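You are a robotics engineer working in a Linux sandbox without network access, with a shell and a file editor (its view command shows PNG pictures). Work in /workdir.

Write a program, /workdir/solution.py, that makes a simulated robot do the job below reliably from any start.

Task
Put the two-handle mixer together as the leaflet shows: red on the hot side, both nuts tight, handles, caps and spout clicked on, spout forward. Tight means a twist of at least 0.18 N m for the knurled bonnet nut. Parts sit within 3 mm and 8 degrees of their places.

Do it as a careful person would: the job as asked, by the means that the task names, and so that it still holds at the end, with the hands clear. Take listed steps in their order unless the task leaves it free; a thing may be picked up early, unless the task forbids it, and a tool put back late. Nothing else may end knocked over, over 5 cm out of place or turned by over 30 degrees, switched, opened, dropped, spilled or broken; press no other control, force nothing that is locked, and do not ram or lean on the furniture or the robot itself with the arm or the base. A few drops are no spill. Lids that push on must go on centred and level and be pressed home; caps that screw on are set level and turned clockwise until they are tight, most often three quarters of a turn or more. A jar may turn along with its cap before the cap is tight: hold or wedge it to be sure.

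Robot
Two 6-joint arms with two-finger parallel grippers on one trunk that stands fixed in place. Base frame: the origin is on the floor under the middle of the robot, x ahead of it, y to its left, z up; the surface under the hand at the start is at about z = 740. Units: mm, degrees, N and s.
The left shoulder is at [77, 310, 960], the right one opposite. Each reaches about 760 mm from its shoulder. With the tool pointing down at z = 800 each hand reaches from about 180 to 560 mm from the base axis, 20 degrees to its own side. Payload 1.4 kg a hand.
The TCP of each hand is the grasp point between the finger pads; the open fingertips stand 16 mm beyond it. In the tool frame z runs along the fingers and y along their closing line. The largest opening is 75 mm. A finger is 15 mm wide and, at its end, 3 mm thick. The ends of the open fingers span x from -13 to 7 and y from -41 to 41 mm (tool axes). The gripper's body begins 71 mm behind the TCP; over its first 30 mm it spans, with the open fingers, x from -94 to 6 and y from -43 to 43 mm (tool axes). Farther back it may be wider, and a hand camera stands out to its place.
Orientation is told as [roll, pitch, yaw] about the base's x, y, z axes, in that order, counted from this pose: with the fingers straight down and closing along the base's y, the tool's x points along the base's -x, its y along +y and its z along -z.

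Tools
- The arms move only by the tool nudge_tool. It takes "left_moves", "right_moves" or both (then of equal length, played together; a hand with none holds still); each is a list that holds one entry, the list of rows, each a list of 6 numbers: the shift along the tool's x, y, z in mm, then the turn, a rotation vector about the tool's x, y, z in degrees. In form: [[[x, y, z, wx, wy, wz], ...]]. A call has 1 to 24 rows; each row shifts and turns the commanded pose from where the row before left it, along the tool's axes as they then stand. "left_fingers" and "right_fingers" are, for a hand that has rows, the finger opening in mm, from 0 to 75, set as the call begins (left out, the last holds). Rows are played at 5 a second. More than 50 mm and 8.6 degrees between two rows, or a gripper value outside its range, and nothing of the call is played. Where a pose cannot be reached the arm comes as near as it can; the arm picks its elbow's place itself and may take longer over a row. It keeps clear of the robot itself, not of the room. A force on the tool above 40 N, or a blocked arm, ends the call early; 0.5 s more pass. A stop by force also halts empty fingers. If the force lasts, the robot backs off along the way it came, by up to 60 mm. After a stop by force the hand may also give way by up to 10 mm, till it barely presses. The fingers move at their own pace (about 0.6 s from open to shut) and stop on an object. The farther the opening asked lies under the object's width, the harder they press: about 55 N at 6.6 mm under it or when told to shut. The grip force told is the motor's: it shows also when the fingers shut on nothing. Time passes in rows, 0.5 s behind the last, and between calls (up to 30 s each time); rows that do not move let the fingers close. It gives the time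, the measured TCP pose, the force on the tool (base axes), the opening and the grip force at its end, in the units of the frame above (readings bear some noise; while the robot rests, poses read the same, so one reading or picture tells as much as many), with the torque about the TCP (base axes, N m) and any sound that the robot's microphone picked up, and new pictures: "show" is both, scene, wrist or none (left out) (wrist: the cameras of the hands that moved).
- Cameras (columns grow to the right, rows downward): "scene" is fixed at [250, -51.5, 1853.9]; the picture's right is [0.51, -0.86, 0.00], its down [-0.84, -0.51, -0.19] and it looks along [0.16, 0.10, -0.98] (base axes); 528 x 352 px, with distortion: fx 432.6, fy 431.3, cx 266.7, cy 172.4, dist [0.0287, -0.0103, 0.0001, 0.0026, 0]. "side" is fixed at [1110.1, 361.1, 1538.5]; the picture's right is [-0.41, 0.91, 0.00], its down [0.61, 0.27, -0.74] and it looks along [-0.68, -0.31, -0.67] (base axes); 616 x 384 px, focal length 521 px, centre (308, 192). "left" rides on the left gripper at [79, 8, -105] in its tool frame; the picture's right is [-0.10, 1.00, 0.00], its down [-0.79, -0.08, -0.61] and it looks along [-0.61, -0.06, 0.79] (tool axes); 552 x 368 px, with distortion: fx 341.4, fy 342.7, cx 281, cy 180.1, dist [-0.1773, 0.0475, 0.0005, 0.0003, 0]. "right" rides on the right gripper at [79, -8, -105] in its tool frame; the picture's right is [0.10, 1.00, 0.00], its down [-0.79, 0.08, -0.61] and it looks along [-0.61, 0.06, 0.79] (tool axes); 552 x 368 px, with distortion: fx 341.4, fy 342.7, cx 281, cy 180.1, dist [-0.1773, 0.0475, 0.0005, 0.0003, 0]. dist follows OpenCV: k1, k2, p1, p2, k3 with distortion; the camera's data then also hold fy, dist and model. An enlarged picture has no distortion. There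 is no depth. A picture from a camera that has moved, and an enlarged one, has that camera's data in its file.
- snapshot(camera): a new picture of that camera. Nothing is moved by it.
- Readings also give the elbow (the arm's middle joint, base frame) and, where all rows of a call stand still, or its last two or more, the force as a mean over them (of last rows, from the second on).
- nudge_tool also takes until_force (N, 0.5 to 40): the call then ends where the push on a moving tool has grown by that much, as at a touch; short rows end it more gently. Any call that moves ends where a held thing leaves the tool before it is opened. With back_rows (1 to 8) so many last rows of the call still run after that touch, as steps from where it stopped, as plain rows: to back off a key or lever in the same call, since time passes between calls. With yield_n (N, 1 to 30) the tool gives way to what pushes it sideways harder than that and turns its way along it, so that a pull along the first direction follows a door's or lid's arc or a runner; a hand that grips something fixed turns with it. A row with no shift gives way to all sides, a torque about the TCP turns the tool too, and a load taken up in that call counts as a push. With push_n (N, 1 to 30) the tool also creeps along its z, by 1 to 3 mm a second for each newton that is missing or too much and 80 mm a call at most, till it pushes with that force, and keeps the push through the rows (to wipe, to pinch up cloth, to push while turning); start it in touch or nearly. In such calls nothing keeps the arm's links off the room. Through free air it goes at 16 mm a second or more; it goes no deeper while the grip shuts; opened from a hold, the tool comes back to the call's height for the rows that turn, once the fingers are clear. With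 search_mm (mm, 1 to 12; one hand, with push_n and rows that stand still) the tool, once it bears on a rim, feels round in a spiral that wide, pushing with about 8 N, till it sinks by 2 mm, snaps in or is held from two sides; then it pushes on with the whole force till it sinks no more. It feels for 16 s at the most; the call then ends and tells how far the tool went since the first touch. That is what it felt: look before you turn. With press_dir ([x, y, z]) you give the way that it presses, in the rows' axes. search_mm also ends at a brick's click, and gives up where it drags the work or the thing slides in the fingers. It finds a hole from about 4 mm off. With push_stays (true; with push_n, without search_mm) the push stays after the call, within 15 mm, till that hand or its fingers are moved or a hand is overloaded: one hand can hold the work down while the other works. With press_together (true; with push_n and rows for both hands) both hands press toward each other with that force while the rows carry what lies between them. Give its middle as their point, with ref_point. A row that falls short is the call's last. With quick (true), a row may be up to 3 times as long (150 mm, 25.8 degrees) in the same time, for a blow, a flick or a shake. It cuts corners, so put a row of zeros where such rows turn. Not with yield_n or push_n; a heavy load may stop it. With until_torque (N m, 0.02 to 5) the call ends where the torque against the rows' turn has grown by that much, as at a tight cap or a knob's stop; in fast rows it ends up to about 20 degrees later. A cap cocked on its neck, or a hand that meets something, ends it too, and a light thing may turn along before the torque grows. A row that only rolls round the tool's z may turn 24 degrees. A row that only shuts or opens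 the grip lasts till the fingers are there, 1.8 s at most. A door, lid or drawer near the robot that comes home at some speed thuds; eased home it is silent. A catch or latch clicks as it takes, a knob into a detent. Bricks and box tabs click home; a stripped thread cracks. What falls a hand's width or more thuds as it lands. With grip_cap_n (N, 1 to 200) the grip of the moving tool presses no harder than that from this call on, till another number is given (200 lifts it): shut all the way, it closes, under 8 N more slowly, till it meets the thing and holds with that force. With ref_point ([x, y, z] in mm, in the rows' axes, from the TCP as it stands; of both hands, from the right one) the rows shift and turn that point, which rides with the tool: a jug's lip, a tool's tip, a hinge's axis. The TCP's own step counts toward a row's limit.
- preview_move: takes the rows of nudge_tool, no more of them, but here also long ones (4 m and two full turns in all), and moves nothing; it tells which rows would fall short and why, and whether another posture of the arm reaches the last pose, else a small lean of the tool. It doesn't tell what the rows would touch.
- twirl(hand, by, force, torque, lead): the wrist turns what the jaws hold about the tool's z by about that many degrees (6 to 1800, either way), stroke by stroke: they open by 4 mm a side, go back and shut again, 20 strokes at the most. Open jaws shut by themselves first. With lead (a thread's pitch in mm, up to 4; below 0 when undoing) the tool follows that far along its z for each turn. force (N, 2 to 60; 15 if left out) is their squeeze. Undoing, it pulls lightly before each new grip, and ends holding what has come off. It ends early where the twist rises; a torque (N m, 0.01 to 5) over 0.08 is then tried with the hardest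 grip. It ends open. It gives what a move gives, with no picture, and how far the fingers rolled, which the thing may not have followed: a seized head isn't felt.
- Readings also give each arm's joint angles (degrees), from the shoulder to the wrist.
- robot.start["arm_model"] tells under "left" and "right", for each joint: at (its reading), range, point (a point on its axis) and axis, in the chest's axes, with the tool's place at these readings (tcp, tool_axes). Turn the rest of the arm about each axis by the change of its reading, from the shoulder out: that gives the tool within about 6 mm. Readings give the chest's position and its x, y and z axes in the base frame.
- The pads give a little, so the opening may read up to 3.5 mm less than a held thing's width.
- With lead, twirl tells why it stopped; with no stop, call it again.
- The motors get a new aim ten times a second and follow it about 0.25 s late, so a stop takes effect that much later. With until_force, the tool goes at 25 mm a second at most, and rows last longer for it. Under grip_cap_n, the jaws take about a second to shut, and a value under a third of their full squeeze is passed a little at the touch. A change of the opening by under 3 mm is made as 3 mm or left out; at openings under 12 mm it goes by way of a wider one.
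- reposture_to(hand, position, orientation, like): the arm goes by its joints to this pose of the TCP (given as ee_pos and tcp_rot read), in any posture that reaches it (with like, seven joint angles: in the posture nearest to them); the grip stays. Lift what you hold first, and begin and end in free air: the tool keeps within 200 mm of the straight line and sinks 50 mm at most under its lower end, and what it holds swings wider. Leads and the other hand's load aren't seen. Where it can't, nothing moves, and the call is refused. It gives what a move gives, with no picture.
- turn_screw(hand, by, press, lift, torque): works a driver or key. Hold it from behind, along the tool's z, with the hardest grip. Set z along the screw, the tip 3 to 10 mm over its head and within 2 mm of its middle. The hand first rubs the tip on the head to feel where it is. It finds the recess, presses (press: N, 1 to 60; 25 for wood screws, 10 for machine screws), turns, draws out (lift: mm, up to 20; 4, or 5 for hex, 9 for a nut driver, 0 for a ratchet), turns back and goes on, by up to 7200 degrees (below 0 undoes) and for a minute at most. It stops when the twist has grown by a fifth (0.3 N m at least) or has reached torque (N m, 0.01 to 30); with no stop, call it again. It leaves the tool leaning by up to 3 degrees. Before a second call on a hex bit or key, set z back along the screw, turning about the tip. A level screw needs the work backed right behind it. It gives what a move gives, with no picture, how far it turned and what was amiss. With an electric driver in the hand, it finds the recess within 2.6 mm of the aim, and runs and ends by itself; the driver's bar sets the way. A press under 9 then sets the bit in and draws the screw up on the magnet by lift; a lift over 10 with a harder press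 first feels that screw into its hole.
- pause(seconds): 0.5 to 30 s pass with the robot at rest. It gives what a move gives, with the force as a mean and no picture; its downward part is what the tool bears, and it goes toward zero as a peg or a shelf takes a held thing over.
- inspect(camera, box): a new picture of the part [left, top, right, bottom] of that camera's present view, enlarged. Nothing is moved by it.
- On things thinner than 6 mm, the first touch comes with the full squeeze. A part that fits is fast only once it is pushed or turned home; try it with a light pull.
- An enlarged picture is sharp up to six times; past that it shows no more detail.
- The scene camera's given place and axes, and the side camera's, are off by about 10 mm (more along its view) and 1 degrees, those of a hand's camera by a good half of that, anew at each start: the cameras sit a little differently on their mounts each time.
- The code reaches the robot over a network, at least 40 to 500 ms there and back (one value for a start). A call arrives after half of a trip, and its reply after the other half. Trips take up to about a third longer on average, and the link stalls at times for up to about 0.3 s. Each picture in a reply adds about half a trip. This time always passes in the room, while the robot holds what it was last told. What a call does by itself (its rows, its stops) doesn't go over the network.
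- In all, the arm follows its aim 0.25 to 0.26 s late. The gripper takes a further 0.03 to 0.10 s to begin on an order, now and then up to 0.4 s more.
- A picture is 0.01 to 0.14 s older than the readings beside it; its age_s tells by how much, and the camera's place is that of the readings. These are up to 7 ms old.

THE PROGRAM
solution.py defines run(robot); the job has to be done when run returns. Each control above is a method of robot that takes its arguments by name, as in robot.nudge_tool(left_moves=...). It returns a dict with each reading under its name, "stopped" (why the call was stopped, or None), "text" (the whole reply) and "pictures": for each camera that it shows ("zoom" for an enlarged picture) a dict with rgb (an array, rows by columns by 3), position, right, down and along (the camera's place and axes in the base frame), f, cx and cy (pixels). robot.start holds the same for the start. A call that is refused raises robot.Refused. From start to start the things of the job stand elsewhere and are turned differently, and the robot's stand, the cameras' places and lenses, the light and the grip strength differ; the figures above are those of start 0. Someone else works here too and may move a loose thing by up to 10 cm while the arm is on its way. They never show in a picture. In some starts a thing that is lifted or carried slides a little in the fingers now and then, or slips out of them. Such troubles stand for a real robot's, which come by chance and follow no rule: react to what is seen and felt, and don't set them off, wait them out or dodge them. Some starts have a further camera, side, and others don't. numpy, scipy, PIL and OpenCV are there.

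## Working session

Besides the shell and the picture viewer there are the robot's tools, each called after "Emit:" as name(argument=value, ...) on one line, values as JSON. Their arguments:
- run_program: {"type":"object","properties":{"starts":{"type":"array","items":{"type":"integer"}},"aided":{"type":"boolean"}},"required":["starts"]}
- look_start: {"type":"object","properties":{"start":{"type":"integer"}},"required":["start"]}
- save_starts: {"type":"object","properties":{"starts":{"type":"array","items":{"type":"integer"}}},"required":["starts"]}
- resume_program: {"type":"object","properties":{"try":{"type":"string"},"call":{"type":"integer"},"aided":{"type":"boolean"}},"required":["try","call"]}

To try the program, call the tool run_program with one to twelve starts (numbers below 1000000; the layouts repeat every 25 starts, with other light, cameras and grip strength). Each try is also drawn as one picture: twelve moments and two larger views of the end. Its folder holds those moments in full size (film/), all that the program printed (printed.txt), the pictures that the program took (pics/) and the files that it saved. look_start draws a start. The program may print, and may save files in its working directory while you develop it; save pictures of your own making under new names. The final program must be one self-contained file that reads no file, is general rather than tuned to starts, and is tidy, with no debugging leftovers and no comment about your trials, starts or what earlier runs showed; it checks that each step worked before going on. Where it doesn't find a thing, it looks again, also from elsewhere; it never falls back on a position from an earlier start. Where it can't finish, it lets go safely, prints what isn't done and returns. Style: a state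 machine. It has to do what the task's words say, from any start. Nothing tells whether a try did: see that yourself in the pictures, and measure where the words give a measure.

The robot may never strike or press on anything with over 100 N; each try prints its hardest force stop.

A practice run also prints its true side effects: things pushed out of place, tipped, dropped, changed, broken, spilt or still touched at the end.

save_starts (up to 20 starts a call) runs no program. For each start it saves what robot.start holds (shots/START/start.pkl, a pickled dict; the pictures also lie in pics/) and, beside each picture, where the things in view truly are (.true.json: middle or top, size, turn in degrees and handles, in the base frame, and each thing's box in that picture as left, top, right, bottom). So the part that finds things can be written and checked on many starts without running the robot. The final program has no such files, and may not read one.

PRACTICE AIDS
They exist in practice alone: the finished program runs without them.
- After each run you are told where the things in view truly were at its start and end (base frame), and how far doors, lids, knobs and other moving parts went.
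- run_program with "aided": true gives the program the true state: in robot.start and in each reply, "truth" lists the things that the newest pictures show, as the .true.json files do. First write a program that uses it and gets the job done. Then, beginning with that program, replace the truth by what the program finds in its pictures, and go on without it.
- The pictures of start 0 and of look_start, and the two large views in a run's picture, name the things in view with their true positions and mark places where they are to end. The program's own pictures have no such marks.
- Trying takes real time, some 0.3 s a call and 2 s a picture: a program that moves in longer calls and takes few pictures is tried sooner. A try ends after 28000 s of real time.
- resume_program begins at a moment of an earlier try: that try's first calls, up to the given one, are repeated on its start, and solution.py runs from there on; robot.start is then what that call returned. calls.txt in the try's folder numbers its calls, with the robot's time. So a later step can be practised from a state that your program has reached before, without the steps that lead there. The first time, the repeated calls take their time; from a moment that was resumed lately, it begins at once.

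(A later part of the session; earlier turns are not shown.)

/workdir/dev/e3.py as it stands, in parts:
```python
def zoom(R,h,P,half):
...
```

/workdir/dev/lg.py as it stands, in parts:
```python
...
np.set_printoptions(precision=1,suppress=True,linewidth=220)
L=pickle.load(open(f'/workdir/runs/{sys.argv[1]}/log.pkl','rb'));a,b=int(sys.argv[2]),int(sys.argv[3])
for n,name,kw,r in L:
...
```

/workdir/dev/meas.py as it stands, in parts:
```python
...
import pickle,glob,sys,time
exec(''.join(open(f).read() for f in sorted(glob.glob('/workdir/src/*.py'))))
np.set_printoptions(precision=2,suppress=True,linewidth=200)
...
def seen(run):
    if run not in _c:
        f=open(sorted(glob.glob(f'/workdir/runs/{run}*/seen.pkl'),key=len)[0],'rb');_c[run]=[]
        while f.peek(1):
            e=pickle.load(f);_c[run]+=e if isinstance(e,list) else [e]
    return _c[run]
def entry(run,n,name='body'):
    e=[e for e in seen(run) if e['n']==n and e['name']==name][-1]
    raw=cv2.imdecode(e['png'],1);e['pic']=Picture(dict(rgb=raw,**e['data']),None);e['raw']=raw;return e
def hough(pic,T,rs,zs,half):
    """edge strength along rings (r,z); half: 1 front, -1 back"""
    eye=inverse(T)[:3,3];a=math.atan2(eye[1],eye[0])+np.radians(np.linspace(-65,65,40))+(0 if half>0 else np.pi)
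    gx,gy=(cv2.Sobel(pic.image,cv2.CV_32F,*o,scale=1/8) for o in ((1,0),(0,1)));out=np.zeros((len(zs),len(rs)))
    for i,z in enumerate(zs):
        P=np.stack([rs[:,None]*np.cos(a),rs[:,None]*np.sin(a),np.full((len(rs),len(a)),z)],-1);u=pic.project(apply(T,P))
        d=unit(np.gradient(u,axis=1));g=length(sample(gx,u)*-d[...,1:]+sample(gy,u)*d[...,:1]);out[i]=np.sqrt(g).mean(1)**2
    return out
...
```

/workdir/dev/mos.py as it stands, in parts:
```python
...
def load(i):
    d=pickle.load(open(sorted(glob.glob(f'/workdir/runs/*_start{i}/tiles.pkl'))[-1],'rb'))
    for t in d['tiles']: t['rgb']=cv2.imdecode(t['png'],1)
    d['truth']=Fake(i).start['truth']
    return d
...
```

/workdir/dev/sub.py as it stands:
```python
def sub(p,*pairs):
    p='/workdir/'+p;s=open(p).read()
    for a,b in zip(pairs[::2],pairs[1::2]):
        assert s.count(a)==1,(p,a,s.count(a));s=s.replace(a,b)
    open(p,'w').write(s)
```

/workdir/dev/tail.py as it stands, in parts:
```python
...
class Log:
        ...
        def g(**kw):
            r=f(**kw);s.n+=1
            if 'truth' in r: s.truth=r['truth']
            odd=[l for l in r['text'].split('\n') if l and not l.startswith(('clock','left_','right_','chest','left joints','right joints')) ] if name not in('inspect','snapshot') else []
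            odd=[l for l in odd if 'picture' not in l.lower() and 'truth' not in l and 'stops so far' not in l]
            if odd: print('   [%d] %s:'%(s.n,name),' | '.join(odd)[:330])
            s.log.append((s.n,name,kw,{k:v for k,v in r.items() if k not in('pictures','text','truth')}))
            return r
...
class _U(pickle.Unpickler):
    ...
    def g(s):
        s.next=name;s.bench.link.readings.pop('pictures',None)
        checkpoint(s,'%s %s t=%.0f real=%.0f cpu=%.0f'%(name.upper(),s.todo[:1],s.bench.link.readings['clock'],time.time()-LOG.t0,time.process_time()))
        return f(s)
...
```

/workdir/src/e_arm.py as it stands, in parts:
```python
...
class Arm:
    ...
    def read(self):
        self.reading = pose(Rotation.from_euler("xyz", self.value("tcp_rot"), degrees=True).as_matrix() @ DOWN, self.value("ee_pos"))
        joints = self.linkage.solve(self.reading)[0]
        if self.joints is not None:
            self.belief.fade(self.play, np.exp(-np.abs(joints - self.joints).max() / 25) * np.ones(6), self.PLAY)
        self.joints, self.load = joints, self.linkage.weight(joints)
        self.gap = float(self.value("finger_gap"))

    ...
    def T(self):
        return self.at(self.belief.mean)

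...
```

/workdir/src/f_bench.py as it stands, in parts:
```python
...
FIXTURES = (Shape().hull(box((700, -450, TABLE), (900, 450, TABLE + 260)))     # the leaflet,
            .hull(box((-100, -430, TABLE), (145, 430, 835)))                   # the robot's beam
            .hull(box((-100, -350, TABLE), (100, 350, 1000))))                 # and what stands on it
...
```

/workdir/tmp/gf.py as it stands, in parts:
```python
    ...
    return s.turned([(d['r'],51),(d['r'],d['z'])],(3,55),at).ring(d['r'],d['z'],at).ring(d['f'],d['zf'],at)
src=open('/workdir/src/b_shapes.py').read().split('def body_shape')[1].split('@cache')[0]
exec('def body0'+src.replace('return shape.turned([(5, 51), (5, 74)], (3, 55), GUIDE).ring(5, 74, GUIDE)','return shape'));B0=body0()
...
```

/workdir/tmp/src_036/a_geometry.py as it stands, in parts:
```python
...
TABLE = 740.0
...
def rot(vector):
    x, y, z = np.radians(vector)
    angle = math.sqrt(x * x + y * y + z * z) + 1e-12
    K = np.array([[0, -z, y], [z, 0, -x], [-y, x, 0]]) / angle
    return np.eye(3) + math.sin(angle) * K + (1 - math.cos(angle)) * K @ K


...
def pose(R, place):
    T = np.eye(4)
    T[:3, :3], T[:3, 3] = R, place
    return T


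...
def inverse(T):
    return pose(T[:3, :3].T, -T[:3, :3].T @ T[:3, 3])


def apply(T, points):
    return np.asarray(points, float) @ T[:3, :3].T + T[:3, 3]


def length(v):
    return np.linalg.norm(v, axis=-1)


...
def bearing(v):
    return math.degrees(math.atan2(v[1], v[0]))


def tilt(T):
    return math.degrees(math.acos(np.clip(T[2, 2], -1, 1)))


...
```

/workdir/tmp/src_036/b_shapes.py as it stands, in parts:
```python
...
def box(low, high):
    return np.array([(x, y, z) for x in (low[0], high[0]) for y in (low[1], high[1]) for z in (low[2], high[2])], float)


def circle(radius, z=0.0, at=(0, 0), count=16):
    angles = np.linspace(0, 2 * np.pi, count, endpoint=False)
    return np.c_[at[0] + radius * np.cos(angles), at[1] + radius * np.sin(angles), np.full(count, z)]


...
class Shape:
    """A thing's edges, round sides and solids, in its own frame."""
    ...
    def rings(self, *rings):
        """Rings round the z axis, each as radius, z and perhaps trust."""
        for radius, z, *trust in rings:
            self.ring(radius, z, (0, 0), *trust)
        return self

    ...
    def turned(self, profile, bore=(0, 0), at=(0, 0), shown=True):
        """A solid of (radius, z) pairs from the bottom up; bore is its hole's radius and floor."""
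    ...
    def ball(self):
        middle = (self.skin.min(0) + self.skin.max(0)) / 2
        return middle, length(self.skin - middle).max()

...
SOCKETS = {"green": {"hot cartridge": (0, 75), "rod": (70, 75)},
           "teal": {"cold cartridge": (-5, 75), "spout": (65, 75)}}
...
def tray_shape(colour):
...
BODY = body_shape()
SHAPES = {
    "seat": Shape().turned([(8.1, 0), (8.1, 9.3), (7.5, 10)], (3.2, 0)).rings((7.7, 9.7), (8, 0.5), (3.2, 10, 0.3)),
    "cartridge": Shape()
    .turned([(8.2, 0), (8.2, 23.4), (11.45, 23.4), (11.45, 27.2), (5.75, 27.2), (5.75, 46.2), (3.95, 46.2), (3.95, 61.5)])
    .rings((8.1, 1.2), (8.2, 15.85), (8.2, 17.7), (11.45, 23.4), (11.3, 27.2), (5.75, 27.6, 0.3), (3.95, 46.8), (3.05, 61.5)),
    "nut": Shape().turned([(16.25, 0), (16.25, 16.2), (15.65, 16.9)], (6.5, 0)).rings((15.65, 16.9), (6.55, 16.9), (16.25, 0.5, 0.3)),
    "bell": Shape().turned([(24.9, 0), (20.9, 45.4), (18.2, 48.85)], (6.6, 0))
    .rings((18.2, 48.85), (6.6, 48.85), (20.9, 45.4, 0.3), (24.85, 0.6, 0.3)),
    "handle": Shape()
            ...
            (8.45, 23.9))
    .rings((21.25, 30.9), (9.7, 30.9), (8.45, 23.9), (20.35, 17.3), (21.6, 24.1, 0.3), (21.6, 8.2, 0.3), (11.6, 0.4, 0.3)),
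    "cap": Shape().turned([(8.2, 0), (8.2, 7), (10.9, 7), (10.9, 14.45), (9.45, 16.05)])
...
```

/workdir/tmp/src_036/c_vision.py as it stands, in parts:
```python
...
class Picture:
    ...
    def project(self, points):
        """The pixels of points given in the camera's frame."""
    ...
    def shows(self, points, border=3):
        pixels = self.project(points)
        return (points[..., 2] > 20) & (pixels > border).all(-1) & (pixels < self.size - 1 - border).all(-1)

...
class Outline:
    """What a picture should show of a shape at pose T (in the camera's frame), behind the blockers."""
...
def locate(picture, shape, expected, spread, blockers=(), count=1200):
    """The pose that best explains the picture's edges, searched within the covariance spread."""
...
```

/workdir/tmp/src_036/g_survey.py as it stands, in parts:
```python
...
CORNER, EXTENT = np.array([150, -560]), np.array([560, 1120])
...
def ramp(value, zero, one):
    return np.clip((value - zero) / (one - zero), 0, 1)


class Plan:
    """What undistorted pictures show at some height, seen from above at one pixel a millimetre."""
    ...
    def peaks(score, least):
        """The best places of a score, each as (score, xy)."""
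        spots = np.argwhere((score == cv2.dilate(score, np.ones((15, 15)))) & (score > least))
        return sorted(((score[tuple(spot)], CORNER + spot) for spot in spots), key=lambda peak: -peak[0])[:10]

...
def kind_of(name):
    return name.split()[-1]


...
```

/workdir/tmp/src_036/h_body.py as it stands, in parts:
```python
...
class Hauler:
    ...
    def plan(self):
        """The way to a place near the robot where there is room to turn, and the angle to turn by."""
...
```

View /workdir/tmp/a.png

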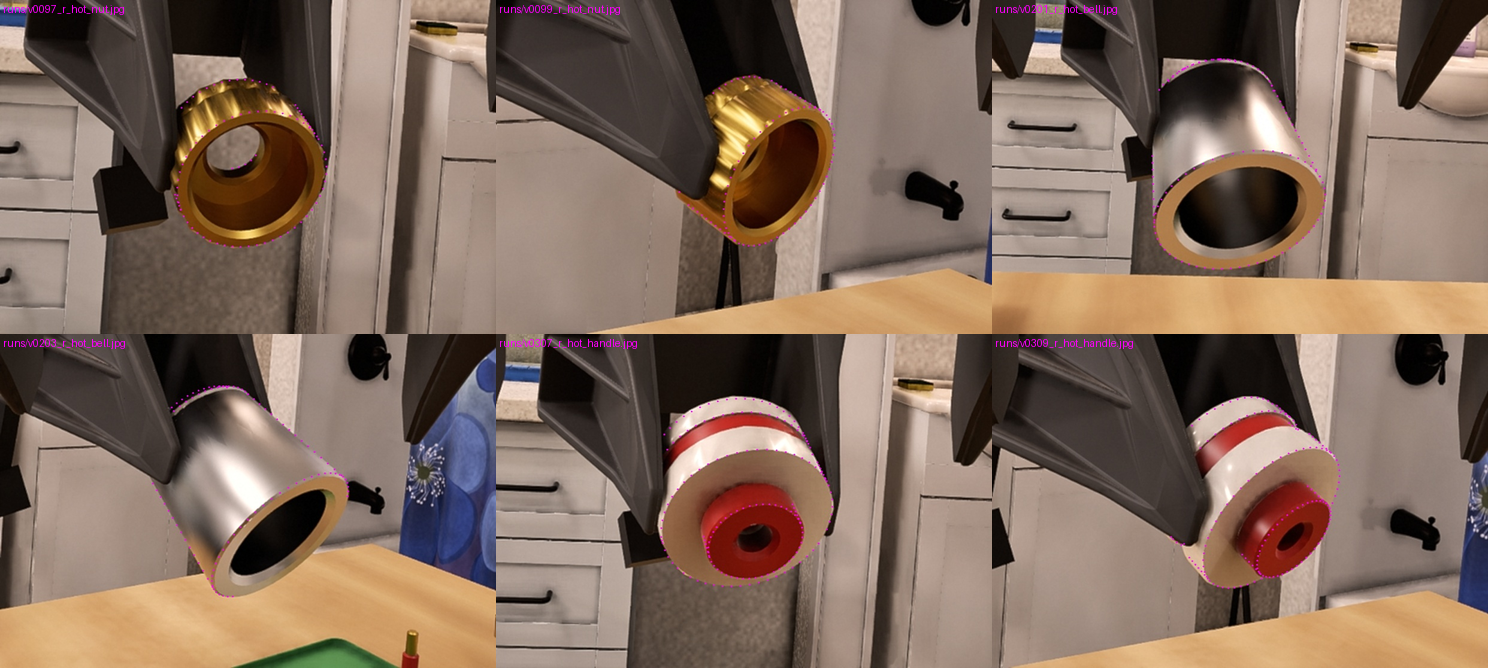

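```bash
cd /workdir; cat > tmp/m1.py <<'P'
exec(open('dev/meas.py').read())
for run in ('037_start9','037_start21','037_start3'):
  for e0 in seen(run):
    if e0['parent']=='left' and e0['name'].startswith('hot') and e0['ok']>0.3:
        e=entry(run,e0['n'],e0['name']);T=e['T'];rs=np.arange(2,27,.1)
        for z in (0,1.2):
            h=hough(e['pic'],T,rs,[z],1)[0]+hough(e['pic'],T,rs,[z],-1)[0]
            pk=[i for i in range(1,len(rs)-1) if h[i]>h[i-1] and h[i]>=h[i+1] and h[i]>0.25*h.max()]
            print(run,e['n'],e['name'],'%.2f'%e['ok'],'z',z,[(round(rs[i],1).item(),int(h[i])) for i in pk])
P
python3 tmp/m1.py
```

```text
037_start9 97 hot nut 0.44 z 0 [(5.0, 13), (11.6, 33), (13.8, 40), (16.1, 45), (17.2, 13), (17.9, 15), (19.0, 12)]
037_start9 97 hot nut 0.44 z 1.2 [(4.2, 14), (12.6, 38), (13.6, 19), (14.6, 20), (15.6, 34), (16.6, 37), (17.4, 17)]
037_start9 99 hot nut 0.43 z 0 [(10.5, 28), (13.5, 20), (14.3, 26), (15.4, 35), (16.2, 23), (17.8, 10)]
037_start9 99 hot nut 0.43 z 1.2 [(12.2, 40), (15.0, 30), (17.2, 29)]
037_start9 201 hot bell 0.61 z 0 [(14.9, 39), (19.4, 67), (24.3, 45), (25.7, 35)]
037_start9 201 hot bell 0.61 z 1.2 [(16.4, 53), (18.4, 44), (20.6, 20), (24.8, 42)]
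037_start9 203 hot bell 0.60 z 0 [(13.3, 49), (19.5, 73), (24.7, 41), (26.4, 23)]
037_start9 203 hot bell 0.60 z 1.2 [(16.5, 80), (22.7, 22), (24.5, 25)]
037_start9 307 hot handle 0.53 z 0 [(2.8, 22), (5.8, 21), (11.2, 52)]
037_start9 307 hot handle 0.53 z 1.2 [(3.9, 28), (4.7, 22), (10.7, 14), (12.1, 47)]
037_start9 309 hot handle 0.51 z 0 [(5.8, 28), (11.0, 62)]
037_start9 309 hot handle 0.51 z 1.2 [(3.9, 43), (13.0, 42)]
037_start21 94 hot nut 0.49 z 0 [(4.7, 14), (11.7, 39), (13.7, 46), (16.2, 43), (17.4, 14), (18.5, 12)]
037_start21 94 hot nut 0.49 z 1.2 [(4.0, 14), (12.4, 47), (13.0, 22), (13.7, 23), (14.4, 28), (15.7, 35), (16.5, 36), (18.1, 12)]
037_start21 96 hot nut 0.45 z 0 [(11.2, 32), (13.7, 35), (15.8, 49)]
037_start21 96 hot nut 0.45 z 1.2 [(12.6, 49), (14.2, 16), (15.5, 15), (17.5, 27)]
037_start21 267 hot handle 0.49 z 0 [(2.8, 20), (5.8, 18), (11.3, 56)]
037_start21 267 hot handle 0.49 z 1.2 [(4.1, 29), (10.5, 10), (12.3, 41), (26.2, 11)]
037_start21 269 hot handle 0.47 z 0 [(5.8, 25), (6.1, 26), (10.8, 53)]
037_start21 269 hot handle 0.47 z 1.2 [(3.9, 37), (13.0, 38), (23.9, 9), (24.2, 9)]
037_start3 96 hot nut 0.46 z 0 [(2.2, 12), (4.5, 18), (12.0, 44), (12.9, 32), (13.6, 42), (16.0, 49), (17.4, 17), (18.1, 14)]
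037_start3 96 hot nut 0.46 z 1.2 [(3.7, 19), (12.8, 62), (14.8, 35), (16.7, 51)]
037_start3 98 hot nut 0.37 z 0 [(10.4, 36), (13.3, 30), (14.3, 29), (15.4, 49), (16.2, 26)]
037_start3 98 hot nut 0.37 z 1.2 [(12.1, 58), (14.8, 35), (16.9, 39)]
037_start3 202 hot bell 0.62 z 0 [(15.3, 46), (19.2, 78), (24.1, 56), (25.1, 41)]
037_start3 202 hot bell 0.62 z 1.2 [(16.7, 67), (18.1, 44), (20.8, 20), (23.1, 24), (24.2, 35), (25.7, 26)]
037_start3 204 hot bell 0.63 z 0 [(13.2, 57), (19.1, 82), (24.3, 58)]
037_start3 204 hot bell 0.63 z 1.2 [(16.1, 112), (23.5, 34)]
037_start3 301 hot handle 0.48 z 0 [(2.9, 24), (5.8, 25), (11.3, 72)]
037_start3 301 hot handle 0.48 z 1.2 [(4.0, 32), (4.6, 27), (12.3, 57)]
037_start3 303 hot handle 0.46 z 0 [(6.1, 36), (10.9, 72)]
037_start3 303 hot handle 0.46 z 1.2 [(4.2, 45), (12.9, 48)]
```

```bash
cd /workdir; cat dev/tl.py; python3 - <<'P'
exec(open('dev/sub.py').read())
sub('src/b_shapes.py',
"""    "nut": Shape().turned([(16.25, 0), (16.25, 16.2), (15.65, 16.9)], (6.5, 0)).rings((15.65, 16.9), (6.55, 16.9), (16.25, 0.5, 0.3)),
""","""    "nut": Shape().turned([(16.25, 0), (16.25, 16.2), (15.65, 16.9)], (6.5, 0))
    .rings((15.65, 16.9), (6.55, 16.9), (16.25, 0.5, 0.3), (13.7, 0), (12.2, 0.3, 0.3)),
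""",
"(24.85, 0.6, 0.3)),","(24.85, 0.6, 0.3), (19.3, 0)),",
"(21.6, 8.2, 0.3), (11.6, 0.4, 0.3)),","(21.6, 8.2, 0.3), (11.6, 0.4, 0.3), (4.2, 0.3, 0.3)),")
sub('src/f_bench.py',"box((-100, -430, TABLE), (145, 430, 835)))                   #","box((-100, -430, TABLE), (160, 430, 855)))                   #")
P
python3 - <<'P'
import pickle,glob
for f in sorted(glob.glob('/workdir/runs/03[57]*/drops.pkl')):
    D=pickle.load(open(f,'rb'));print(f,[(d['name'],d['n0'],d['n']) for d in D])
P
ls runs/035_start2/pics | head -5; ls runs/035_start2/pics | wc -l; sed -n 100,104p runs/035_start2/calls.txt | cut -c1-200
```

```text
exec(open('/workdir/dev/mos.py').read())
import os,re
from PIL import Image
class Cam: parent=None
def camera_pose(d):
    U,_,V=np.linalg.svd(np.c_[d['right'],d['down'],d['along']]);return pose(U@V,d['position'])
def pic(run,n):
    f=glob.glob(f'/workdir/runs/{run}/pics/{n:03d}_*.json')
    if not f: return None
    d=json.load(open(f[0]));d['rgb']=np.array(Image.open(f[0][:-4]+'png').convert('RGB'));return d
def tiles_of(run,which=0):
    L=open(f'/workdir/runs/{run}/log.txt').read().split('\n')
    idx=[i for i,l in enumerate(L) if '== SURVEY' in l];i=idx[which];n0=int(L[i].split()[0])
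    n1=int(next(l for l in L[i:] if 'see sz body' in l).split()[0])
    return [d for d in (pic(run,n) for n in range(n0+1,n1)) if d]
def sets():
    for i in HAVE:
        d=load(i);yield i,d['tiles'],camera_pose(d['whole'])
    for r in sorted(glob.glob('/workdir/runs/03[3-9]_*')):
        r=r.split('/')[-1];t=tiles_of(r);yield int(r.split('start')[1])%25,t,camera_pose(t[0])
/workdir/runs/035_start14/drops.pkl [('spout', 238, 254), ('rod', 269, 286), ('hot seat', 301, 317), ('cold seat', 332, 351), ('hot cartridge', 366, 382), ('cold cartridge', 397, 415)]
/workdir/runs/035_start19/drops.pkl [('spout', 175, 192), ('rod', 206, 225), ('hot seat', 239, 255), ('cold seat', 269, 285), ('hot cartridge', 299, 318), ('cold cartridge', 332, 348)]
/workdir/runs/035_start2/drops.pkl [('spout', 154, 170), ('rod', 185, 203), ('hot seat', 218, 234), ('cold seat', 249, 267), ('hot cartridge', 282, 302), ('cold cartridge', 317, 334)]
/workdir/runs/035_start21/drops.pkl [('spout', 222, 241), ('rod', 256, 274), ('hot seat', 289, 305), ('cold seat', 320, 340), ('hot cartridge', 355, 372), ('cold cartridge', 387, 406)]
/workdir/runs/035_start3/drops.pkl [('spout', 186, 202), ('rod', 218, 236), ('hot seat', 252, 269), ('cold seat', 285, 302), ('hot cartridge', 318, 336), ('cold cartridge', 352, 368)]
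/workdir/runs/035_start5/drops.pkl [('spout', 130, 147), ('rod', 159, 176), ('hot cartridge', 232, 249), ('cold cartridge', 261, 277)]
/workdir/runs/037_start14/drops.pkl [('hot nut', 99, 113), ('hot bell', 167, 181), ('hot handle', 249, 263)]
/workdir/runs/037_start21/drops.pkl [('hot nut', 100, 114), ('cold nut', 149, 163), ('cold bell', 216, 230), ('hot handle', 273, 287), ('cold handle', 326, 340)]
/workdir/runs/037_start3/drops.pkl [('hot nut', 102, 117), ('cold nut', 153, 168), ('hot bell', 208, 223), ('cold bell', 255, 270), ('hot handle', 307, 322)]
/workdir/runs/037_start9/drops.pkl [('hot nut', 103, 117), ('cold nut', 152, 166), ('hot bell', 207, 221), ('cold bell', 256, 270), ('hot handle', 313, 327), ('cold handle', 362, 376)]
000_left.json
000_left.png
000_right.json
000_right.png
000_scene.json
416
100 114.7 s nudge_tool
101 115.7 s nudge_tool
102 117.0 s nudge_tool
103 118.4 s nudge_tool
104 119.5 s nudge_tool
```

```bash
cd /workdir; cat > dev/dl.py <<'P'
# offline data of deliberate drops
import pickle,glob,json,time,sys
from PIL import Image
exec(''.join(open(f).read() for f in sorted(glob.glob('/workdir/src/*.py'))))
np.set_printoptions(precision=2,suppress=True,linewidth=200)
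class Cam:
    parent=None
    def __init__(s,T): s.T=T
def meta(run,n):
    f=glob.glob(f'{run}/pics/{n:03d}_*.json');return (f[0],json.load(open(f[0]))) if f else (None,None)
def pic(run,n,T):
    f,d=meta(run,n);d['rgb']=np.array(Image.open(f[:-4]+'png').convert('RGB'));p=Picture(d,Cam(T));p.raw=d['rgb'];return p
def groups(run):
    L=pickle.load(open(run+'/log.pkl','rb'));G=[];cur=[]
    for n,name,kw,r in L:
        if name=='inspect' and kw['camera']=='scene' and kw['box'][2]-kw['box'][0] in(136,137,138,139,140,141,142,143,144,145,146,147,148,149,150,151,152,153,154,155,156,157,158,159,160,161,162,163,164) or name=='inspect' and kw['camera']=='scene' and cur and kw['box'][2]-kw['box'][0]==w:
            if cur and (kw['box'][2]-kw['box'][0]!=w or kw['box'][:2]<last):
                if len(cur)>8: G.append(cur)
                cur=[]
            w=kw['box'][2]-kw['box'][0];last=kw['box'][:2];cur.append(n)
        else:
            if len(cur)>8: G.append(cur)
            cur=[]
    return G+([cur] if len(cur)>8 else [])
def drops():
    for f in sorted(glob.glob('/workdir/runs/0*/drops.pkl')):
        run=f[:-10];G=groups(run)
        for d in pickle.load(open(f,'rb')):
            after=[g for g in G if g[0]>d['n0']+(8 if '035' in run else 0)]
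            if not after: continue
            i=G.index(after[0]);k=kind_of(d['name']);c=[t for t in d['truth'] if k in t['name'] and t['centre'][2]>700]
            known=[T[:2,3] for n,T in d['things'].items() if kind_of(n)==k]
            c=[t for t in c if all(length(np.array(t['centre'][:2])-p)>12 for p in known)]
            d['true']=min(c,key=lambda t:length(np.array(t['centre'][:2])-d['at'][:2])) if c else None
            d['run']=run;d['before']=G[i-1];d['after']=G[i];yield d
def shape_of(n): return BODY if n=='body' else tray_shape(n) if n in SOCKETS else SHAPES[kind_of(n)]
P
cat > tmp/f1.py <<'P'
exec(open('dev/dl.py').read())
def oddness(plan):
    small=cv2.resize(plan.image.astype(np.uint8),None,fx=.5,fy=.5,interpolation=cv2.INTER_AREA)
    ground=cv2.resize(cv2.medianBlur(small,41),plan.image.shape[1::-1])
    return length(plan.image-ground)
ims=[]
for i,d in enumerate(drops()):
    A,B=(Plan([pic(d['run'],n,d['cam']) for n in d[k]],12) for k in('before','after'))
    S=ramp(oddness(B),25,60);C=ramp(length(A.image-B.image),20,50)
    sc=cv2.GaussianBlur((S*C).astype(np.float32),(0,0),9)
    far=length(np.moveaxis(np.indices(sc.shape),0,-1)+CORNER-d['at'][:2])
    P=Plan.peaks(sc/(1+(far/200)**2),0.03)
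    t=d['true']
    print(i,d['run'][-11:],d['name'],t and (t['centre'],t['tilt']),[(round(float(s),2),int(length(p-t['centre'][:2])) if t else p.tolist()) for s,p in P[:5]])
    if i in (0,13): ims+=[np.r_[B.image,np.dstack([S*C,S*C,S])*255][::-1,::-1]]
cv2.imwrite('tmp/a.png',cv2.resize(np.concatenate(ims,1)[...,::-1].astype(np.uint8),None,fx=.6,fy=.6,interpolation=cv2.INTER_AREA))
P
python3 tmp/f1.py
```

```text
Traceback (most recent call last):
  File "/workdir/tmp/f1.py", line 8, in <module>
    A,B=(Plan([pic(d['run'],n,d['cam']) for n in d[k]],12) for k in('before','after'))
    ^^^
  File "/workdir/tmp/f1.py", line 8, in <genexpr>
    A,B=(Plan([pic(d['run'],n,d['cam']) for n in d[k]],12) for k in('before','after'))
               ~~~^^^^^^^^^^^^^^^^^^^^^
  File "<string>", line 12, in pic
TypeError: 'NoneType' object is not subscriptable
```

```bash
cd /workdir; for r in runs/035_start14 runs/037_start9 runs/036_start3; do ls $r/pics | wc -l; ls $r/pics | tail -2; done; ls runs/035_start14/pics | sed -n 7,20p | tr '\n' ' '; df -h /workdir | tail -1; du -sh runs
```

```text
484
467_zoom.json
467_zoom.png
608
447_zoom.json
447_zoom.png
978
993_zoom.json
993_zoom.png
000_side.json 000_side.png 001_zoom.json 001_zoom.png 002_zoom.json 002_zoom.png 003_zoom.json 003_zoom.png 004_zoom.json 004_zoom.png 005_zoom.json 005_zoom.png 006_zoom.json 006_zoom.png /dev/vda        252G  6.3G   75G   8% /
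4.8G	runs
```

```bash
cd /workdir; python3 - <<'P'
import pickle,glob,os
for run in ('runs/035_start14','runs/037_start9'):
    L=pickle.load(open(run+'/log.pkl','rb'));C=[l.split() for l in open(run+'/calls.txt')]
    print(len(L),len(C),C[:2],C[-1])
    ins=[n for n,name,kw,r in L if name=='inspect'];z=sorted(int(os.path.basename(f).split('_')[0]) for f in glob.glob(run+'/pics/*zoom.png'))
    print(len(ins),len(z),[(a,b) for a,b in zip(ins,z)][::25])
P
```

```text
431 431 [['1', '0.4', 's', 'inspect'], ['2', '0.6', 's', 'inspect']] ['431', '423.8', 's', 'inspect']
202 202 [(1, 1), (38, 44), (151, 173), (209, 236), (234, 262), (290, 322), (330, 363), (388, 423), (430, 466)]
413 413 [['1', '1.6', 's', 'nudge_tool'], ['2', '3.1', 's', 'nudge_tool']] ['413', '401.7', 's', 'inspect']
259 259 [(3, 3), (41, 48), (106, 125), (135, 155), (177, 201), (219, 246), (261, 290), (290, 319), (338, 370), (376, 410), (405, 439)]
```

```bash
cd /workdir; python3 - <<'P'
exec(open('dev/sub.py').read())
sub('dev/dl.py',"""    f=glob.glob(f'{run}/pics/{n:03d}_*.json');return (f[0],json.load(open(f[0]))) if f else (None,None)
""","""    f=zooms(run)[n];return f,json.load(open(f))
@cache
def zooms(run):
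    ins=[n for n,name,kw,r in pickle.load(open(run+'/log.pkl','rb')) if name=='inspect']
    return dict(zip(ins,sorted(glob.glob(run+'/pics/*zoom.json'),key=lambda f:int(f.split('/')[-1].split('_')[0]))))
""")
P
python3 tmp/f1.py
```

```text
0 035_start14 spout ([502.0, -354.0, 759.0], 89) [(0.84, 50), (0.67, 37), (0.67, 34), (0.62, 44), (0.59, 97)]
1 035_start14 rod ([580.0, 140.0, 745.0], 87) [(0.64, 31), (0.13, 527), (0.08, 102), (0.05, 75), (0.04, 112)]
2 035_start14 hot seat ([369.0, 107.0, 745.0], 0) [(0.69, 3)]
3 035_start14 cold seat ([442.0, -330.0, 749.0], 0) [(0.52, 69), (0.46, 115), (0.38, 23), (0.04, 305)]
4 035_start14 hot cartridge ([497.0, 210.0, 806.0], 0) [(0.73, 13), (0.3, 127), (0.04, 411)]
5 035_start14 cold cartridge ([585.0, -249.0, 756.0], 82) [(0.78, 6), (0.15, 90), (0.14, 61)]
6 035_start19 spout ([430.0, -334.0, 756.0], 86) [(0.9, 49), (0.78, 17), (0.62, 55), (0.61, 69), (0.59, 49)]
7 035_start19 rod ([566.0, 62.0, 752.0], 96) [(0.7, 12), (0.28, 50), (0.15, 82), (0.08, 66), (0.06, 587)]
8 035_start19 hot seat ([431.0, 142.0, 749.0], 0) [(0.14, 21), (0.07, 420), (0.04, 456)]
9 035_start19 cold seat ([298.0, -657.0, 748.0], 90) []
10 035_start19 hot cartridge ([365.0, 67.0, 752.0], 82) [(0.65, 19), (0.65, 3), (0.21, 254), (0.16, 165), (0.15, 216)]
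11 035_start19 cold cartridge ([469.0, -280.0, 759.0], 77) [(0.62, 19), (0.3, 143), (0.27, 75), (0.26, 55)]
12 /035_start2 spout ([507.0, -262.0, 757.0], 95) [(0.96, 51), (0.79, 44), (0.79, 40), (0.7, 47), (0.51, 114)]
13 /035_start2 rod ([526.0, 83.0, 745.0], 87) [(0.62, 31), (0.52, 21), (0.13, 149), (0.05, 578), (0.05, 577)]
14 /035_start2 hot seat ([394.0, 251.0, 745.0], 0) [(0.07, 362), (0.06, 9), (0.05, 360)]
15 /035_start2 cold seat ([432.0, -309.0, 749.0], 0) [(0.57, 5)]
16 /035_start2 hot cartridge ([629.0, 289.0, 759.0], 103) [(0.92, 13), (0.04, 179), (0.04, 162), (0.04, 127)]
17 /035_start2 cold cartridge ([449.0, -180.0, 775.0], 0) [(0.8, 6), (0.31, 171), (0.05, 43), (0.04, 192)]
18 035_start21 spout ([382.0, -312.0, 757.0], 98) [(0.84, 53), (0.75, 18), (0.64, 38), (0.32, 54), (0.24, 157)]
19 035_start21 rod ([571.0, 57.0, 752.0], 96) [(0.63, 35), (0.53, 29), (0.24, 108), (0.23, 114), (0.19, 137)]
20 035_start21 hot seat None [(0.61, [332, 220]), (0.17, [405, 204])]
21 035_start21 cold seat None [(0.65, [360, -259]), (0.18, [359, -555])]
22 035_start21 hot cartridge None [(0.87, [559, 191]), (0.48, [607, 183])]
23 035_start21 cold cartridge None [(0.8, [384, -235]), (0.23, [604, -364]), (0.13, [363, -559])]
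24 /035_start3 spout ([458.0, -212.0, 757.0], 89) [(0.94, 92), (0.9, 57), (0.8, 37), (0.6, 44), (0.42, 187)]
25 /035_start3 rod ([418.0, 41.0, 745.0], 87) [(0.59, 35), (0.4, 37), (0.08, 582), (0.06, 246)]
26 /035_start3 hot seat ([331.0, 145.0, 745.0], 0) [(0.67, 3)]
27 /035_start3 cold seat ([390.0, -220.0, 745.0], 0) [(0.65, 1)]
28 /035_start3 hot cartridge ([547.0, 253.0, 756.0], 82) [(0.87, 6), (0.56, 121), (0.5, 55), (0.48, 94)]
29 /035_start3 cold cartridge ([434.0, -244.0, 756.0], 82) [(0.74, 18), (0.35, 160)]
30 /035_start5 spout ([424.0, -279.0, 755.0], 87) [(0.91, 59), (0.66, 31), (0.53, 131), (0.37, 176), (0.37, 185)]
31 /035_start5 rod ([484.0, 76.0, 745.0], 87) [(0.59, 30), (0.51, 26), (0.12, 182), (0.1, 539), (0.05, 530)]
32 /035_start5 hot cartridge ([629.0, 276.0, 759.0], 103) [(0.89, 10), (0.82, 114), (0.2, 157), (0.11, 139)]
33 /035_start5 cold cartridge ([437.0, -226.0, 756.0], 82) [(0.79, 11), (0.36, 167)]
34 037_start14 hot nut None [(0.85, [375, 139]), (0.11, [403, 189]), (0.04, [274, 558]), (0.04, [299, 530]), (0.03, [360, 558])]
35 037_start14 hot bell None [(0.83, [373, 310]), (0.18, [521, 380]), (0.07, [265, 558]), (0.07, [364, 558]), (0.07, [303, 530])]
36 037_start14 hot handle None [(0.96, [350, 348]), (0.65, [377, 295]), (0.13, [365, 558]), (0.07, [310, 532]), (0.06, [266, 558])]
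37 037_start21 hot nut ([363.0, 270.0, 748.0], 0) [(0.79, 15), (0.12, 202)]
38 037_start21 cold nut ([426.0, -214.0, 748.0], 180) [(0.74, 3), (0.12, 316), (0.1, 348)]
39 037_start21 cold bell ([327.0, -107.0, 763.0], 95) [(0.82, 8), (0.67, 22), (0.18, 320), (0.17, 71), (0.1, 415)]
40 037_start21 hot handle ([425.0, 197.0, 764.0], 169) [(0.85, 6), (0.04, 706), (0.03, 393)]
41 037_start21 cold handle ([288.0, -309.0, 761.0], 85) [(0.94, 6), (0.33, 199), (0.31, 246), (0.23, 229), (0.15, 173)]
42 /037_start3 hot nut ([347.0, 231.0, 748.0], 180) [(0.8, 3), (0.18, 50), (0.04, 341)]
43 /037_start3 cold nut None [(0.83, [375, -309]), (0.12, [411, -165]), (0.05, [187, -537]), (0.04, [150, -509]), (0.03, [151, -536])]
44 /037_start3 hot bell None [(0.9, [334, 146]), (0.1, [519, 381])]
45 /037_start3 cold bell None [(0.81, [394, -186]), (0.62, [372, -153]), (0.18, [520, -266]), (0.04, [204, -559]), (0.03, [155, -541])]
46 /037_start3 hot handle None [(0.59, [236, 223]), (0.1, [225, 558]), (0.06, [151, 505])]
47 /037_start9 hot nut ([364.0, 202.0, 748.0], 0) [(0.68, 13)]
48 /037_start9 cold nut ([359.0, -280.0, 748.0], 0) [(0.55, 7), (0.05, 272), (0.04, 274)]
49 /037_start9 hot bell ([392.0, 224.0, 763.0], 95) [(0.88, 18), (0.18, 148)]
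50 /037_start9 cold bell ([340.0, -144.0, 764.0], 0) [(0.88, 3), (0.2, 66), (0.09, 264), (0.06, 396), (0.04, 353)]
51 /037_start9 hot handle ([322.0, 222.0, 761.0], 85) [(0.87, 7), (0.36, 45), (0.22, 79), (0.14, 210)]
52 /037_start9 cold handle ([332.0, -192.0, 755.0], 0) [(0.98, 5), (0.08, 258), (0.05, 309), (0.04, 348), (0.03, 343)]
```

View /workdir/tmp/a.png

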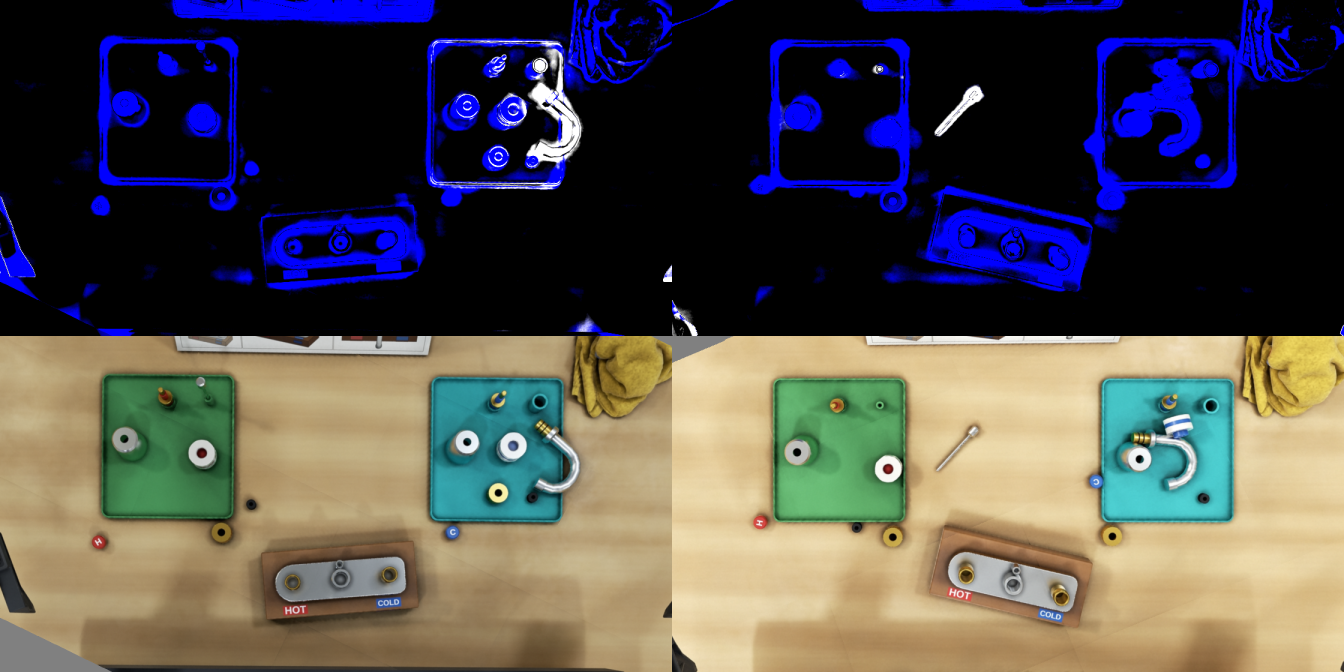

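```bash
cd /workdir; cat > tmp/f2.py <<'P'
exec(open('dev/dl.py').read())
RESTS = {"seat": [0, 90], "cartridge": [0, 86], "nut": [0, 90, 180], "bell": [0, 95, 180], "handle": [0, 40, 86, 180],
         "cap": [0, 55, 90, 180], "spout": [90], "rod": [88]}
def rests(kind):
    return [rot((0, 0, yaw)) @ rot((0, tip, 0)) @ rot((0, 0, spin)) for tip in RESTS[kind]
            for yaw in range(0, 360, 15 if tip % 180 else 360) for spin in ((0, 180) if kind == "spout" else (0,))]
def oddness(plan):
    small=cv2.resize(plan.image.astype(np.uint8),None,fx=.5,fy=.5,interpolation=cv2.INTER_AREA)
    return ramp(length(plan.image-cv2.resize(cv2.medianBlur(small,41),plan.image.shape[1::-1])),25,60)
def about2(point,sigmas,R):
    lever = np.kron(np.eye(2),R.T)
    lever[:3, 3:] = np.radians(np.cross(np.eye(3), point))@R.T
    return lever @ np.diag(np.square(sigmas)) @ lever.T
def guesses(E,kind,near):
    shape=SHAPES[kind];E=cv2.resize(E.astype(np.float32),None,fx=.5,fy=.5,interpolation=cv2.INTER_AREA);out=[]
    far=length(np.moveaxis(np.indices(E.shape),0,-1)*2+CORNER-near[:2]);w=1/(1+(far/400)**2)
    for R in rests(kind):
        pts=(shape.skin-shape.ball[0])@R.T;m=np.zeros((91,91),np.float32);m[tuple((pts[:,:2]/2).round().astype(int).T+45)]=1
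        m=cv2.morphologyEx(m,cv2.MORPH_CLOSE,np.ones((3,3)));rim=cv2.dilate(m,np.ones((7,7)))-m
        sc=cv2.filter2D(E,-1,m/m.sum()-0.5*rim/rim.sum())*w
        sp=np.argwhere((sc==cv2.dilate(sc,np.ones((15,15))))&(sc>0.05));sp=sp[np.argsort(-sc[tuple(sp.T)])[:3]]
        out+=[(sc[tuple(s)],CORNER+2*s+.5,R,-pts[:,2].min()) for s in sp]
    return sorted(out,key=lambda g:-g[0])
ims=[];sel=[int(a) for a in sys.argv[1:]]
for i,d in enumerate(drops()):
    if sel and i not in sel: continue
    t0=time.time();kind=kind_of(d['name']);shape=SHAPES[kind]
    PB=[pic(d['run'],n,d['cam']) for n in d['after']];h=min(shape.ball[0][2],12)+3
    A,B=Plan([pic(d['run'],n,d['cam']) for n in d['before']],h),Plan(PB,h)
    E=oddness(B)*(0.3+0.7*ramp(length(A.image-B.image),20,50))
    G=guesses(E,kind,d['at']);res=[];back=inverse(d['cam'])
    bl=[(shape_of(n),back@T) for n,T in d['things'].items() if n!=d['name']]
    for sc,p,R,z in G[:45]:
        intray=any(c in d['things'] and (np.abs(apply(inverse(d['things'][c]),(*p,TABLE))[:2])<(108,118)).all() for c in SOCKETS)
        mid=np.array([*p,TABLE+z+1+3.7*intray]);eye=d['cam'][:3,3];on=np.array([*p,TABLE+h]);mid=eye+(on-eye)*(mid[2]-eye[2])/(on[2]-eye[2])
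        T=pose(R,mid-R@shape.ball[0]);P=max(PB,key=lambda q:q.shows(apply(back@T,shape.skin)).mean()-1e-4*length(q.project(apply(back,mid))-q.size/2))
        f=locate(P,shape,back@T,about2(shape.ball[0],[3,3,3,7,7,7],R)+.05*np.eye(6),[b for b in bl if length(b[1][:3,3]-(back@T)[:3,3])<160],count=300)
        res.append((f.score+0.3*sc,f.score,sc,d['cam']@f.T,P,f.T))
    res.sort(key=lambda r:-r[0]);top=[]
    for r in res:
        if all(length(r[3][:3,2]-q[3][:3,2])>.4 or length(r[3][:3,3]-q[3][:3,3])>15 for q in top): top.append(r)
    t=d['true']
    print(i,d['name'],t and t['tilt'],' | '.join('%.2f %.2f tilt %d az %d d %s'%(r[1],r[2],tilt(r[3]),bearing(r[3][:3,2]),int(length((lambda s:(s.min(0)+s.max(0))/2)(apply(r[3],shape.skin))[:2]-t['centre'][:2])) if t else '?') for r in top[:3]),'%.1fs'%(time.time()-t0),flush=True)
    if top:
        r=top[0];P=r[4];im=cv2.resize(P.raw,None,fx=2,fy=2,interpolation=cv2.INTER_CUBIC);U=Outline(P,shape,r[5],[]).pixels*2+.5
        for u in U: cv2.circle(im,tuple(int(v) for v in u*16),14,(255,0,255),-1,cv2.LINE_AA,4)
        c=(U.min(0)+U.max(0))/2;s=max(np.ptp(U,axis=0).max()*.6,55);im=cv2.resize(cv2.getRectSubPix(im,(int(2*s),)*2,tuple(c)),(150,150),interpolation=cv2.INTER_AREA)
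        cv2.putText(im,str(i),(2,12),0,.45,(255,255,0));ims.append(im)
ims+=[ims[0]*0]*(-len(ims)%9)
cv2.imwrite('tmp/a.png',np.concatenate([np.concatenate(ims[k:k+9],1) for k in range(0,len(ims),9)])[...,::-1])
P
python3 tmp/f2.py
```

```text
0 spout 89 0.38 0.55 tilt 88 az -132 d 11 | 0.15 0.53 tilt 90 az -54 d 12 | 0.15 0.52 tilt 89 az -4 d 7 8.4s
1 rod 87 0.38 0.62 tilt 91 az -31 d 1 | 0.41 0.23 tilt 88 az -91 d 143 | 0.26 0.57 tilt 77 az 150 d 6 7.1s
2 hot seat 0 0.67 0.70 tilt 3 az 32 d 1 | 0.48 0.21 tilt 97 az -111 d 68 | 0.32 0.73 tilt 91 az -71 d 15 4.9s
3 cold seat 0 0.55 0.59 tilt 101 az 175 d 35 | 0.47 0.66 tilt 88 az -136 d 125 | 0.42 0.64 tilt 90 az 44 d 125 3.5s
4 hot cartridge 0 0.32 0.61 tilt 2 az 176 d 10 | 0.28 0.46 tilt 12 az -154 d 118 | 0.22 0.49 tilt 86 az -36 d 21 6.8s
5 cold cartridge 82 0.37 0.68 tilt 88 az -126 d 2 | 0.30 0.64 tilt 9 az 128 d 26 | 0.19 0.61 tilt 11 az 111 d 10 9.0s
6 spout 86 0.35 0.58 tilt 84 az -124 d 2 | 0.16 0.49 tilt 93 az -88 d 21 | 0.16 0.47 tilt 76 az -10 d 25 14.1s
7 rod 96 0.39 0.45 tilt 83 az 159 d 16 | 0.34 0.55 tilt 86 az -26 d 17 | 0.41 0.27 tilt 92 az 0 d 80 6.9s
8 hot seat 0 0.71 0.43 tilt 1 az 17 d 17 | 0.51 0.25 tilt 92 az 178 d 452 | 0.40 0.25 tilt 88 az -1 d 455 3.9s
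9 cold seat 90 0.55 0.22 tilt 98 az -178 d 268 | 0.52 0.21 tilt 98 az 177 d 238 | 0.47 0.21 tilt 79 az 4 d 240 3.9s
10 hot cartridge 82 0.36 0.69 tilt 0 az -165 d 6 | 0.35 0.66 tilt 80 az 154 d 14 | 0.20 0.66 tilt 92 az -27 d 19 6.1s
11 cold cartridge 77 0.34 0.57 tilt 78 az -152 d 15 | 0.21 0.46 tilt 13 az 133 d 128 | 0.23 0.39 tilt 6 az 165 d 66 6.1s
12 spout 95 0.44 0.59 tilt 94 az -93 d 5 | 0.35 0.61 tilt 95 az -108 d 5 | 0.33 0.50 tilt 98 az -132 d 14 8.4s
13 rod 87 0.37 0.68 tilt 88 az -42 d 6 | 0.38 0.22 tilt 87 az 76 d 147 | 0.23 0.64 tilt 87 az 138 d 6 6.4s
14 hot seat 0 0.66 0.30 tilt 12 az -30 d 7 | 0.32 0.29 tilt 90 az -120 d 4 | 0.30 0.31 tilt 93 az 149 d 6 5.7s
15 cold seat 0 0.71 0.79 tilt 0 az 142 d 5 | 0.44 0.81 tilt 95 az -117 d 5 | 0.38 0.81 tilt 83 az 64 d 5 3.6s
16 hot cartridge 103 0.38 0.64 tilt 102 az 14 d 7 | 0.20 0.64 tilt 4 az -48 d 34 | 0.19 0.60 tilt 15 az -78 d 23 9.2s
17 cold cartridge 0 0.57 0.75 tilt 9 az 58 d 5 | 0.27 0.48 tilt 14 az 37 d 164 | 0.12 0.60 tilt 85 az 59 d 8 8.4s
18 spout 98 0.37 0.52 tilt 99 az -134 d 15 | 0.32 0.51 tilt 86 az -139 d 8 | 0.20 0.52 tilt 86 az -145 d 11 12.7s
19 rod 96 0.46 0.61 tilt 94 az -98 d 4 | 0.30 0.50 tilt 82 az 83 d 9 | 0.30 0.48 tilt 96 az 85 d 114 4.4s
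20 hot seat None 0.67 0.71 tilt 0 az -145 d ? | 0.62 0.49 tilt 99 az -179 d ? | 0.41 0.73 tilt 100 az -53 d ? 3.3s
21 cold seat None 0.67 0.75 tilt 3 az -35 d ? | 0.54 0.46 tilt 106 az 70 d ? | 0.34 0.78 tilt 97 az 130 d ? 2.8s
22 hot cartridge None 0.42 0.69 tilt 82 az 164 d ? | 0.33 0.58 tilt 5 az 34 d ? | 0.14 0.71 tilt 10 az -142 d ? 5.6s
23 cold cartridge None 0.45 0.68 tilt 81 az -173 d ? | 0.27 0.71 tilt 2 az 88 d ? | 0.32 0.46 tilt 15 az 132 d ? 6.0s
24 spout 89 0.47 0.56 tilt 89 az 116 d 4 | 0.19 0.48 tilt 94 az 145 d 11 | 0.17 0.42 tilt 87 az 2 d 21 8.3s
25 rod 87 0.54 0.38 tilt 89 az -16 d 1 | 0.31 0.61 tilt 88 az 161 d 2 | 0.36 0.26 tilt 88 az -102 d 52 5.6s
26 hot seat 0 0.66 0.71 tilt 3 az 124 d 3 | 0.57 0.24 tilt 104 az -3 d 40 | 0.36 0.72 tilt 96 az 44 d 3 4.6s
27 cold seat 0 0.73 0.72 tilt 0 az -175 d 4 | 0.58 0.22 tilt 103 az -4 d 117 | 0.53 0.21 tilt 97 az 87 d 75 3.3s
28 hot cartridge 82 0.37 0.72 tilt 83 az 177 d 4 | 0.36 0.66 tilt 10 az -73 d 53 | 0.35 0.47 tilt 83 az -15 d 107 5.2s
29 cold cartridge 82 0.43 0.64 tilt 84 az -100 d 2 | 0.32 0.65 tilt 13 az 53 d 26 | 0.20 0.60 tilt 8 az -21 d 5 5.3s
30 spout 87 0.37 0.55 tilt 88 az -137 d 12 | 0.16 0.49 tilt 96 az -112 d 19 | 0.15 0.53 tilt 91 az -64 d 2 7.6s
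31 rod 87 0.49 0.58 tilt 83 az -80 d 6 | 0.26 0.66 tilt 88 az 98 d 5 | 0.26 0.31 tilt 87 az 98 d 56 3.6s
32 hot cartridge 103 0.23 0.66 tilt 1 az -3 d 28 | 0.19 0.67 tilt 85 az -9 d 7 | 0.17 0.63 tilt 88 az 176 d 15 5.1s
33 cold cartridge 82 0.39 0.52 tilt 15 az 68 d 164 | 0.32 0.67 tilt 83 az -172 d 4 | 0.30 0.69 tilt 9 az 114 d 29 5.0s
34 hot nut None 0.48 0.67 tilt 178 az 44 d ? | 0.44 0.67 tilt 13 az 82 d ? | 0.33 0.70 tilt 86 az -1 d ? 4.1s
35 hot bell None 0.68 0.49 tilt 2 az -68 d ? | 0.35 0.49 tilt 172 az -170 d ? | 0.34 0.51 tilt 95 az -49 d ? 3.8s
36 hot handle None 0.57 0.68 tilt 31 az -105 d ? | 0.42 0.70 tilt 21 az 88 d ? | 0.42 0.68 tilt 22 az -50 d ? 4.4s
37 hot nut 0 0.34 0.62 tilt 1 az 169 d 10 | 0.33 0.61 tilt 83 az 139 d 21 | 0.31 0.62 tilt 171 az 75 d 9 3.7s
38 cold nut 180 0.52 0.62 tilt 179 az 0 d 3 | 0.47 0.62 tilt 12 az -45 d 1 | 0.40 0.28 tilt 75 az -109 d 309 3.8s
39 cold bell 95 0.40 0.58 tilt 94 az 159 d 2 | 0.37 0.60 tilt 84 az 63 d 12 | 0.37 0.57 tilt 87 az -45 d 16 3.9s
40 hot handle 169 0.49 0.68 tilt 26 az -123 d 7 | 0.45 0.68 tilt 18 az 8 d 5 | 0.37 0.69 tilt 31 az 86 d 8 6.5s
41 cold handle 85 0.55 0.69 tilt 84 az -164 d 2 | 0.33 0.72 tilt 87 az -161 d 12 | 0.26 0.74 tilt 18 az -61 d 4 4.9s
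42 hot nut 180 0.45 0.66 tilt 8 az -39 d 6 | 0.44 0.66 tilt 178 az -80 d 4 | 0.43 0.23 tilt 15 az -84 d 127 4.0s
43 cold nut None 0.45 0.67 tilt 18 az 6 d ? | 0.41 0.67 tilt 176 az 91 d ? | 0.38 0.67 tilt 105 az -116 d ? 3.7s
44 hot bell None 0.60 0.60 tilt 4 az 167 d ? | 0.37 0.60 tilt 171 az 141 d ? | 0.29 0.63 tilt 99 az 29 d ? 3.8s
45 cold bell None 0.55 0.50 tilt 2 az -136 d ? | 0.52 0.24 tilt 169 az -138 d ? | 0.33 0.51 tilt 175 az 169 d ? 4.3s
46 hot handle None 0.42 0.62 tilt 35 az -34 d ? | 0.34 0.63 tilt 34 az -88 d ? | 0.22 0.63 tilt 78 az -75 d ? 5.4s
47 hot nut 0 0.60 0.60 tilt 1 az -119 d 8 | 0.31 0.57 tilt 79 az 100 d 12 | 0.30 0.55 tilt 82 az 129 d 6 3.8s
48 cold nut 0 0.39 0.52 tilt 81 az -44 d 20 | 0.37 0.56 tilt 2 az -149 d 13 | 0.36 0.51 tilt 82 az -72 d 18 3.5s
49 hot bell 95 0.37 0.63 tilt 99 az -57 d 14 | 0.36 0.57 tilt 104 az -144 d 18 | 0.30 0.60 tilt 76 az 20 d 12 3.9s
50 cold bell 0 0.58 0.53 tilt 5 az -90 d 9 | 0.39 0.53 tilt 168 az 127 d 6 | 0.29 0.60 tilt 85 az 21 d 6 4.1s
51 hot handle 85 0.23 0.64 tilt 33 az -13 d 9 | 0.21 0.65 tilt 46 az 141 d 4 | 0.21 0.62 tilt 105 az -100 d 13 3.8s
52 cold handle 0 0.50 0.72 tilt 17 az 77 d 3 | 0.47 0.72 tilt 13 az -122 d 6 | 0.45 0.73 tilt 24 az 157 d 4 4.7s
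```

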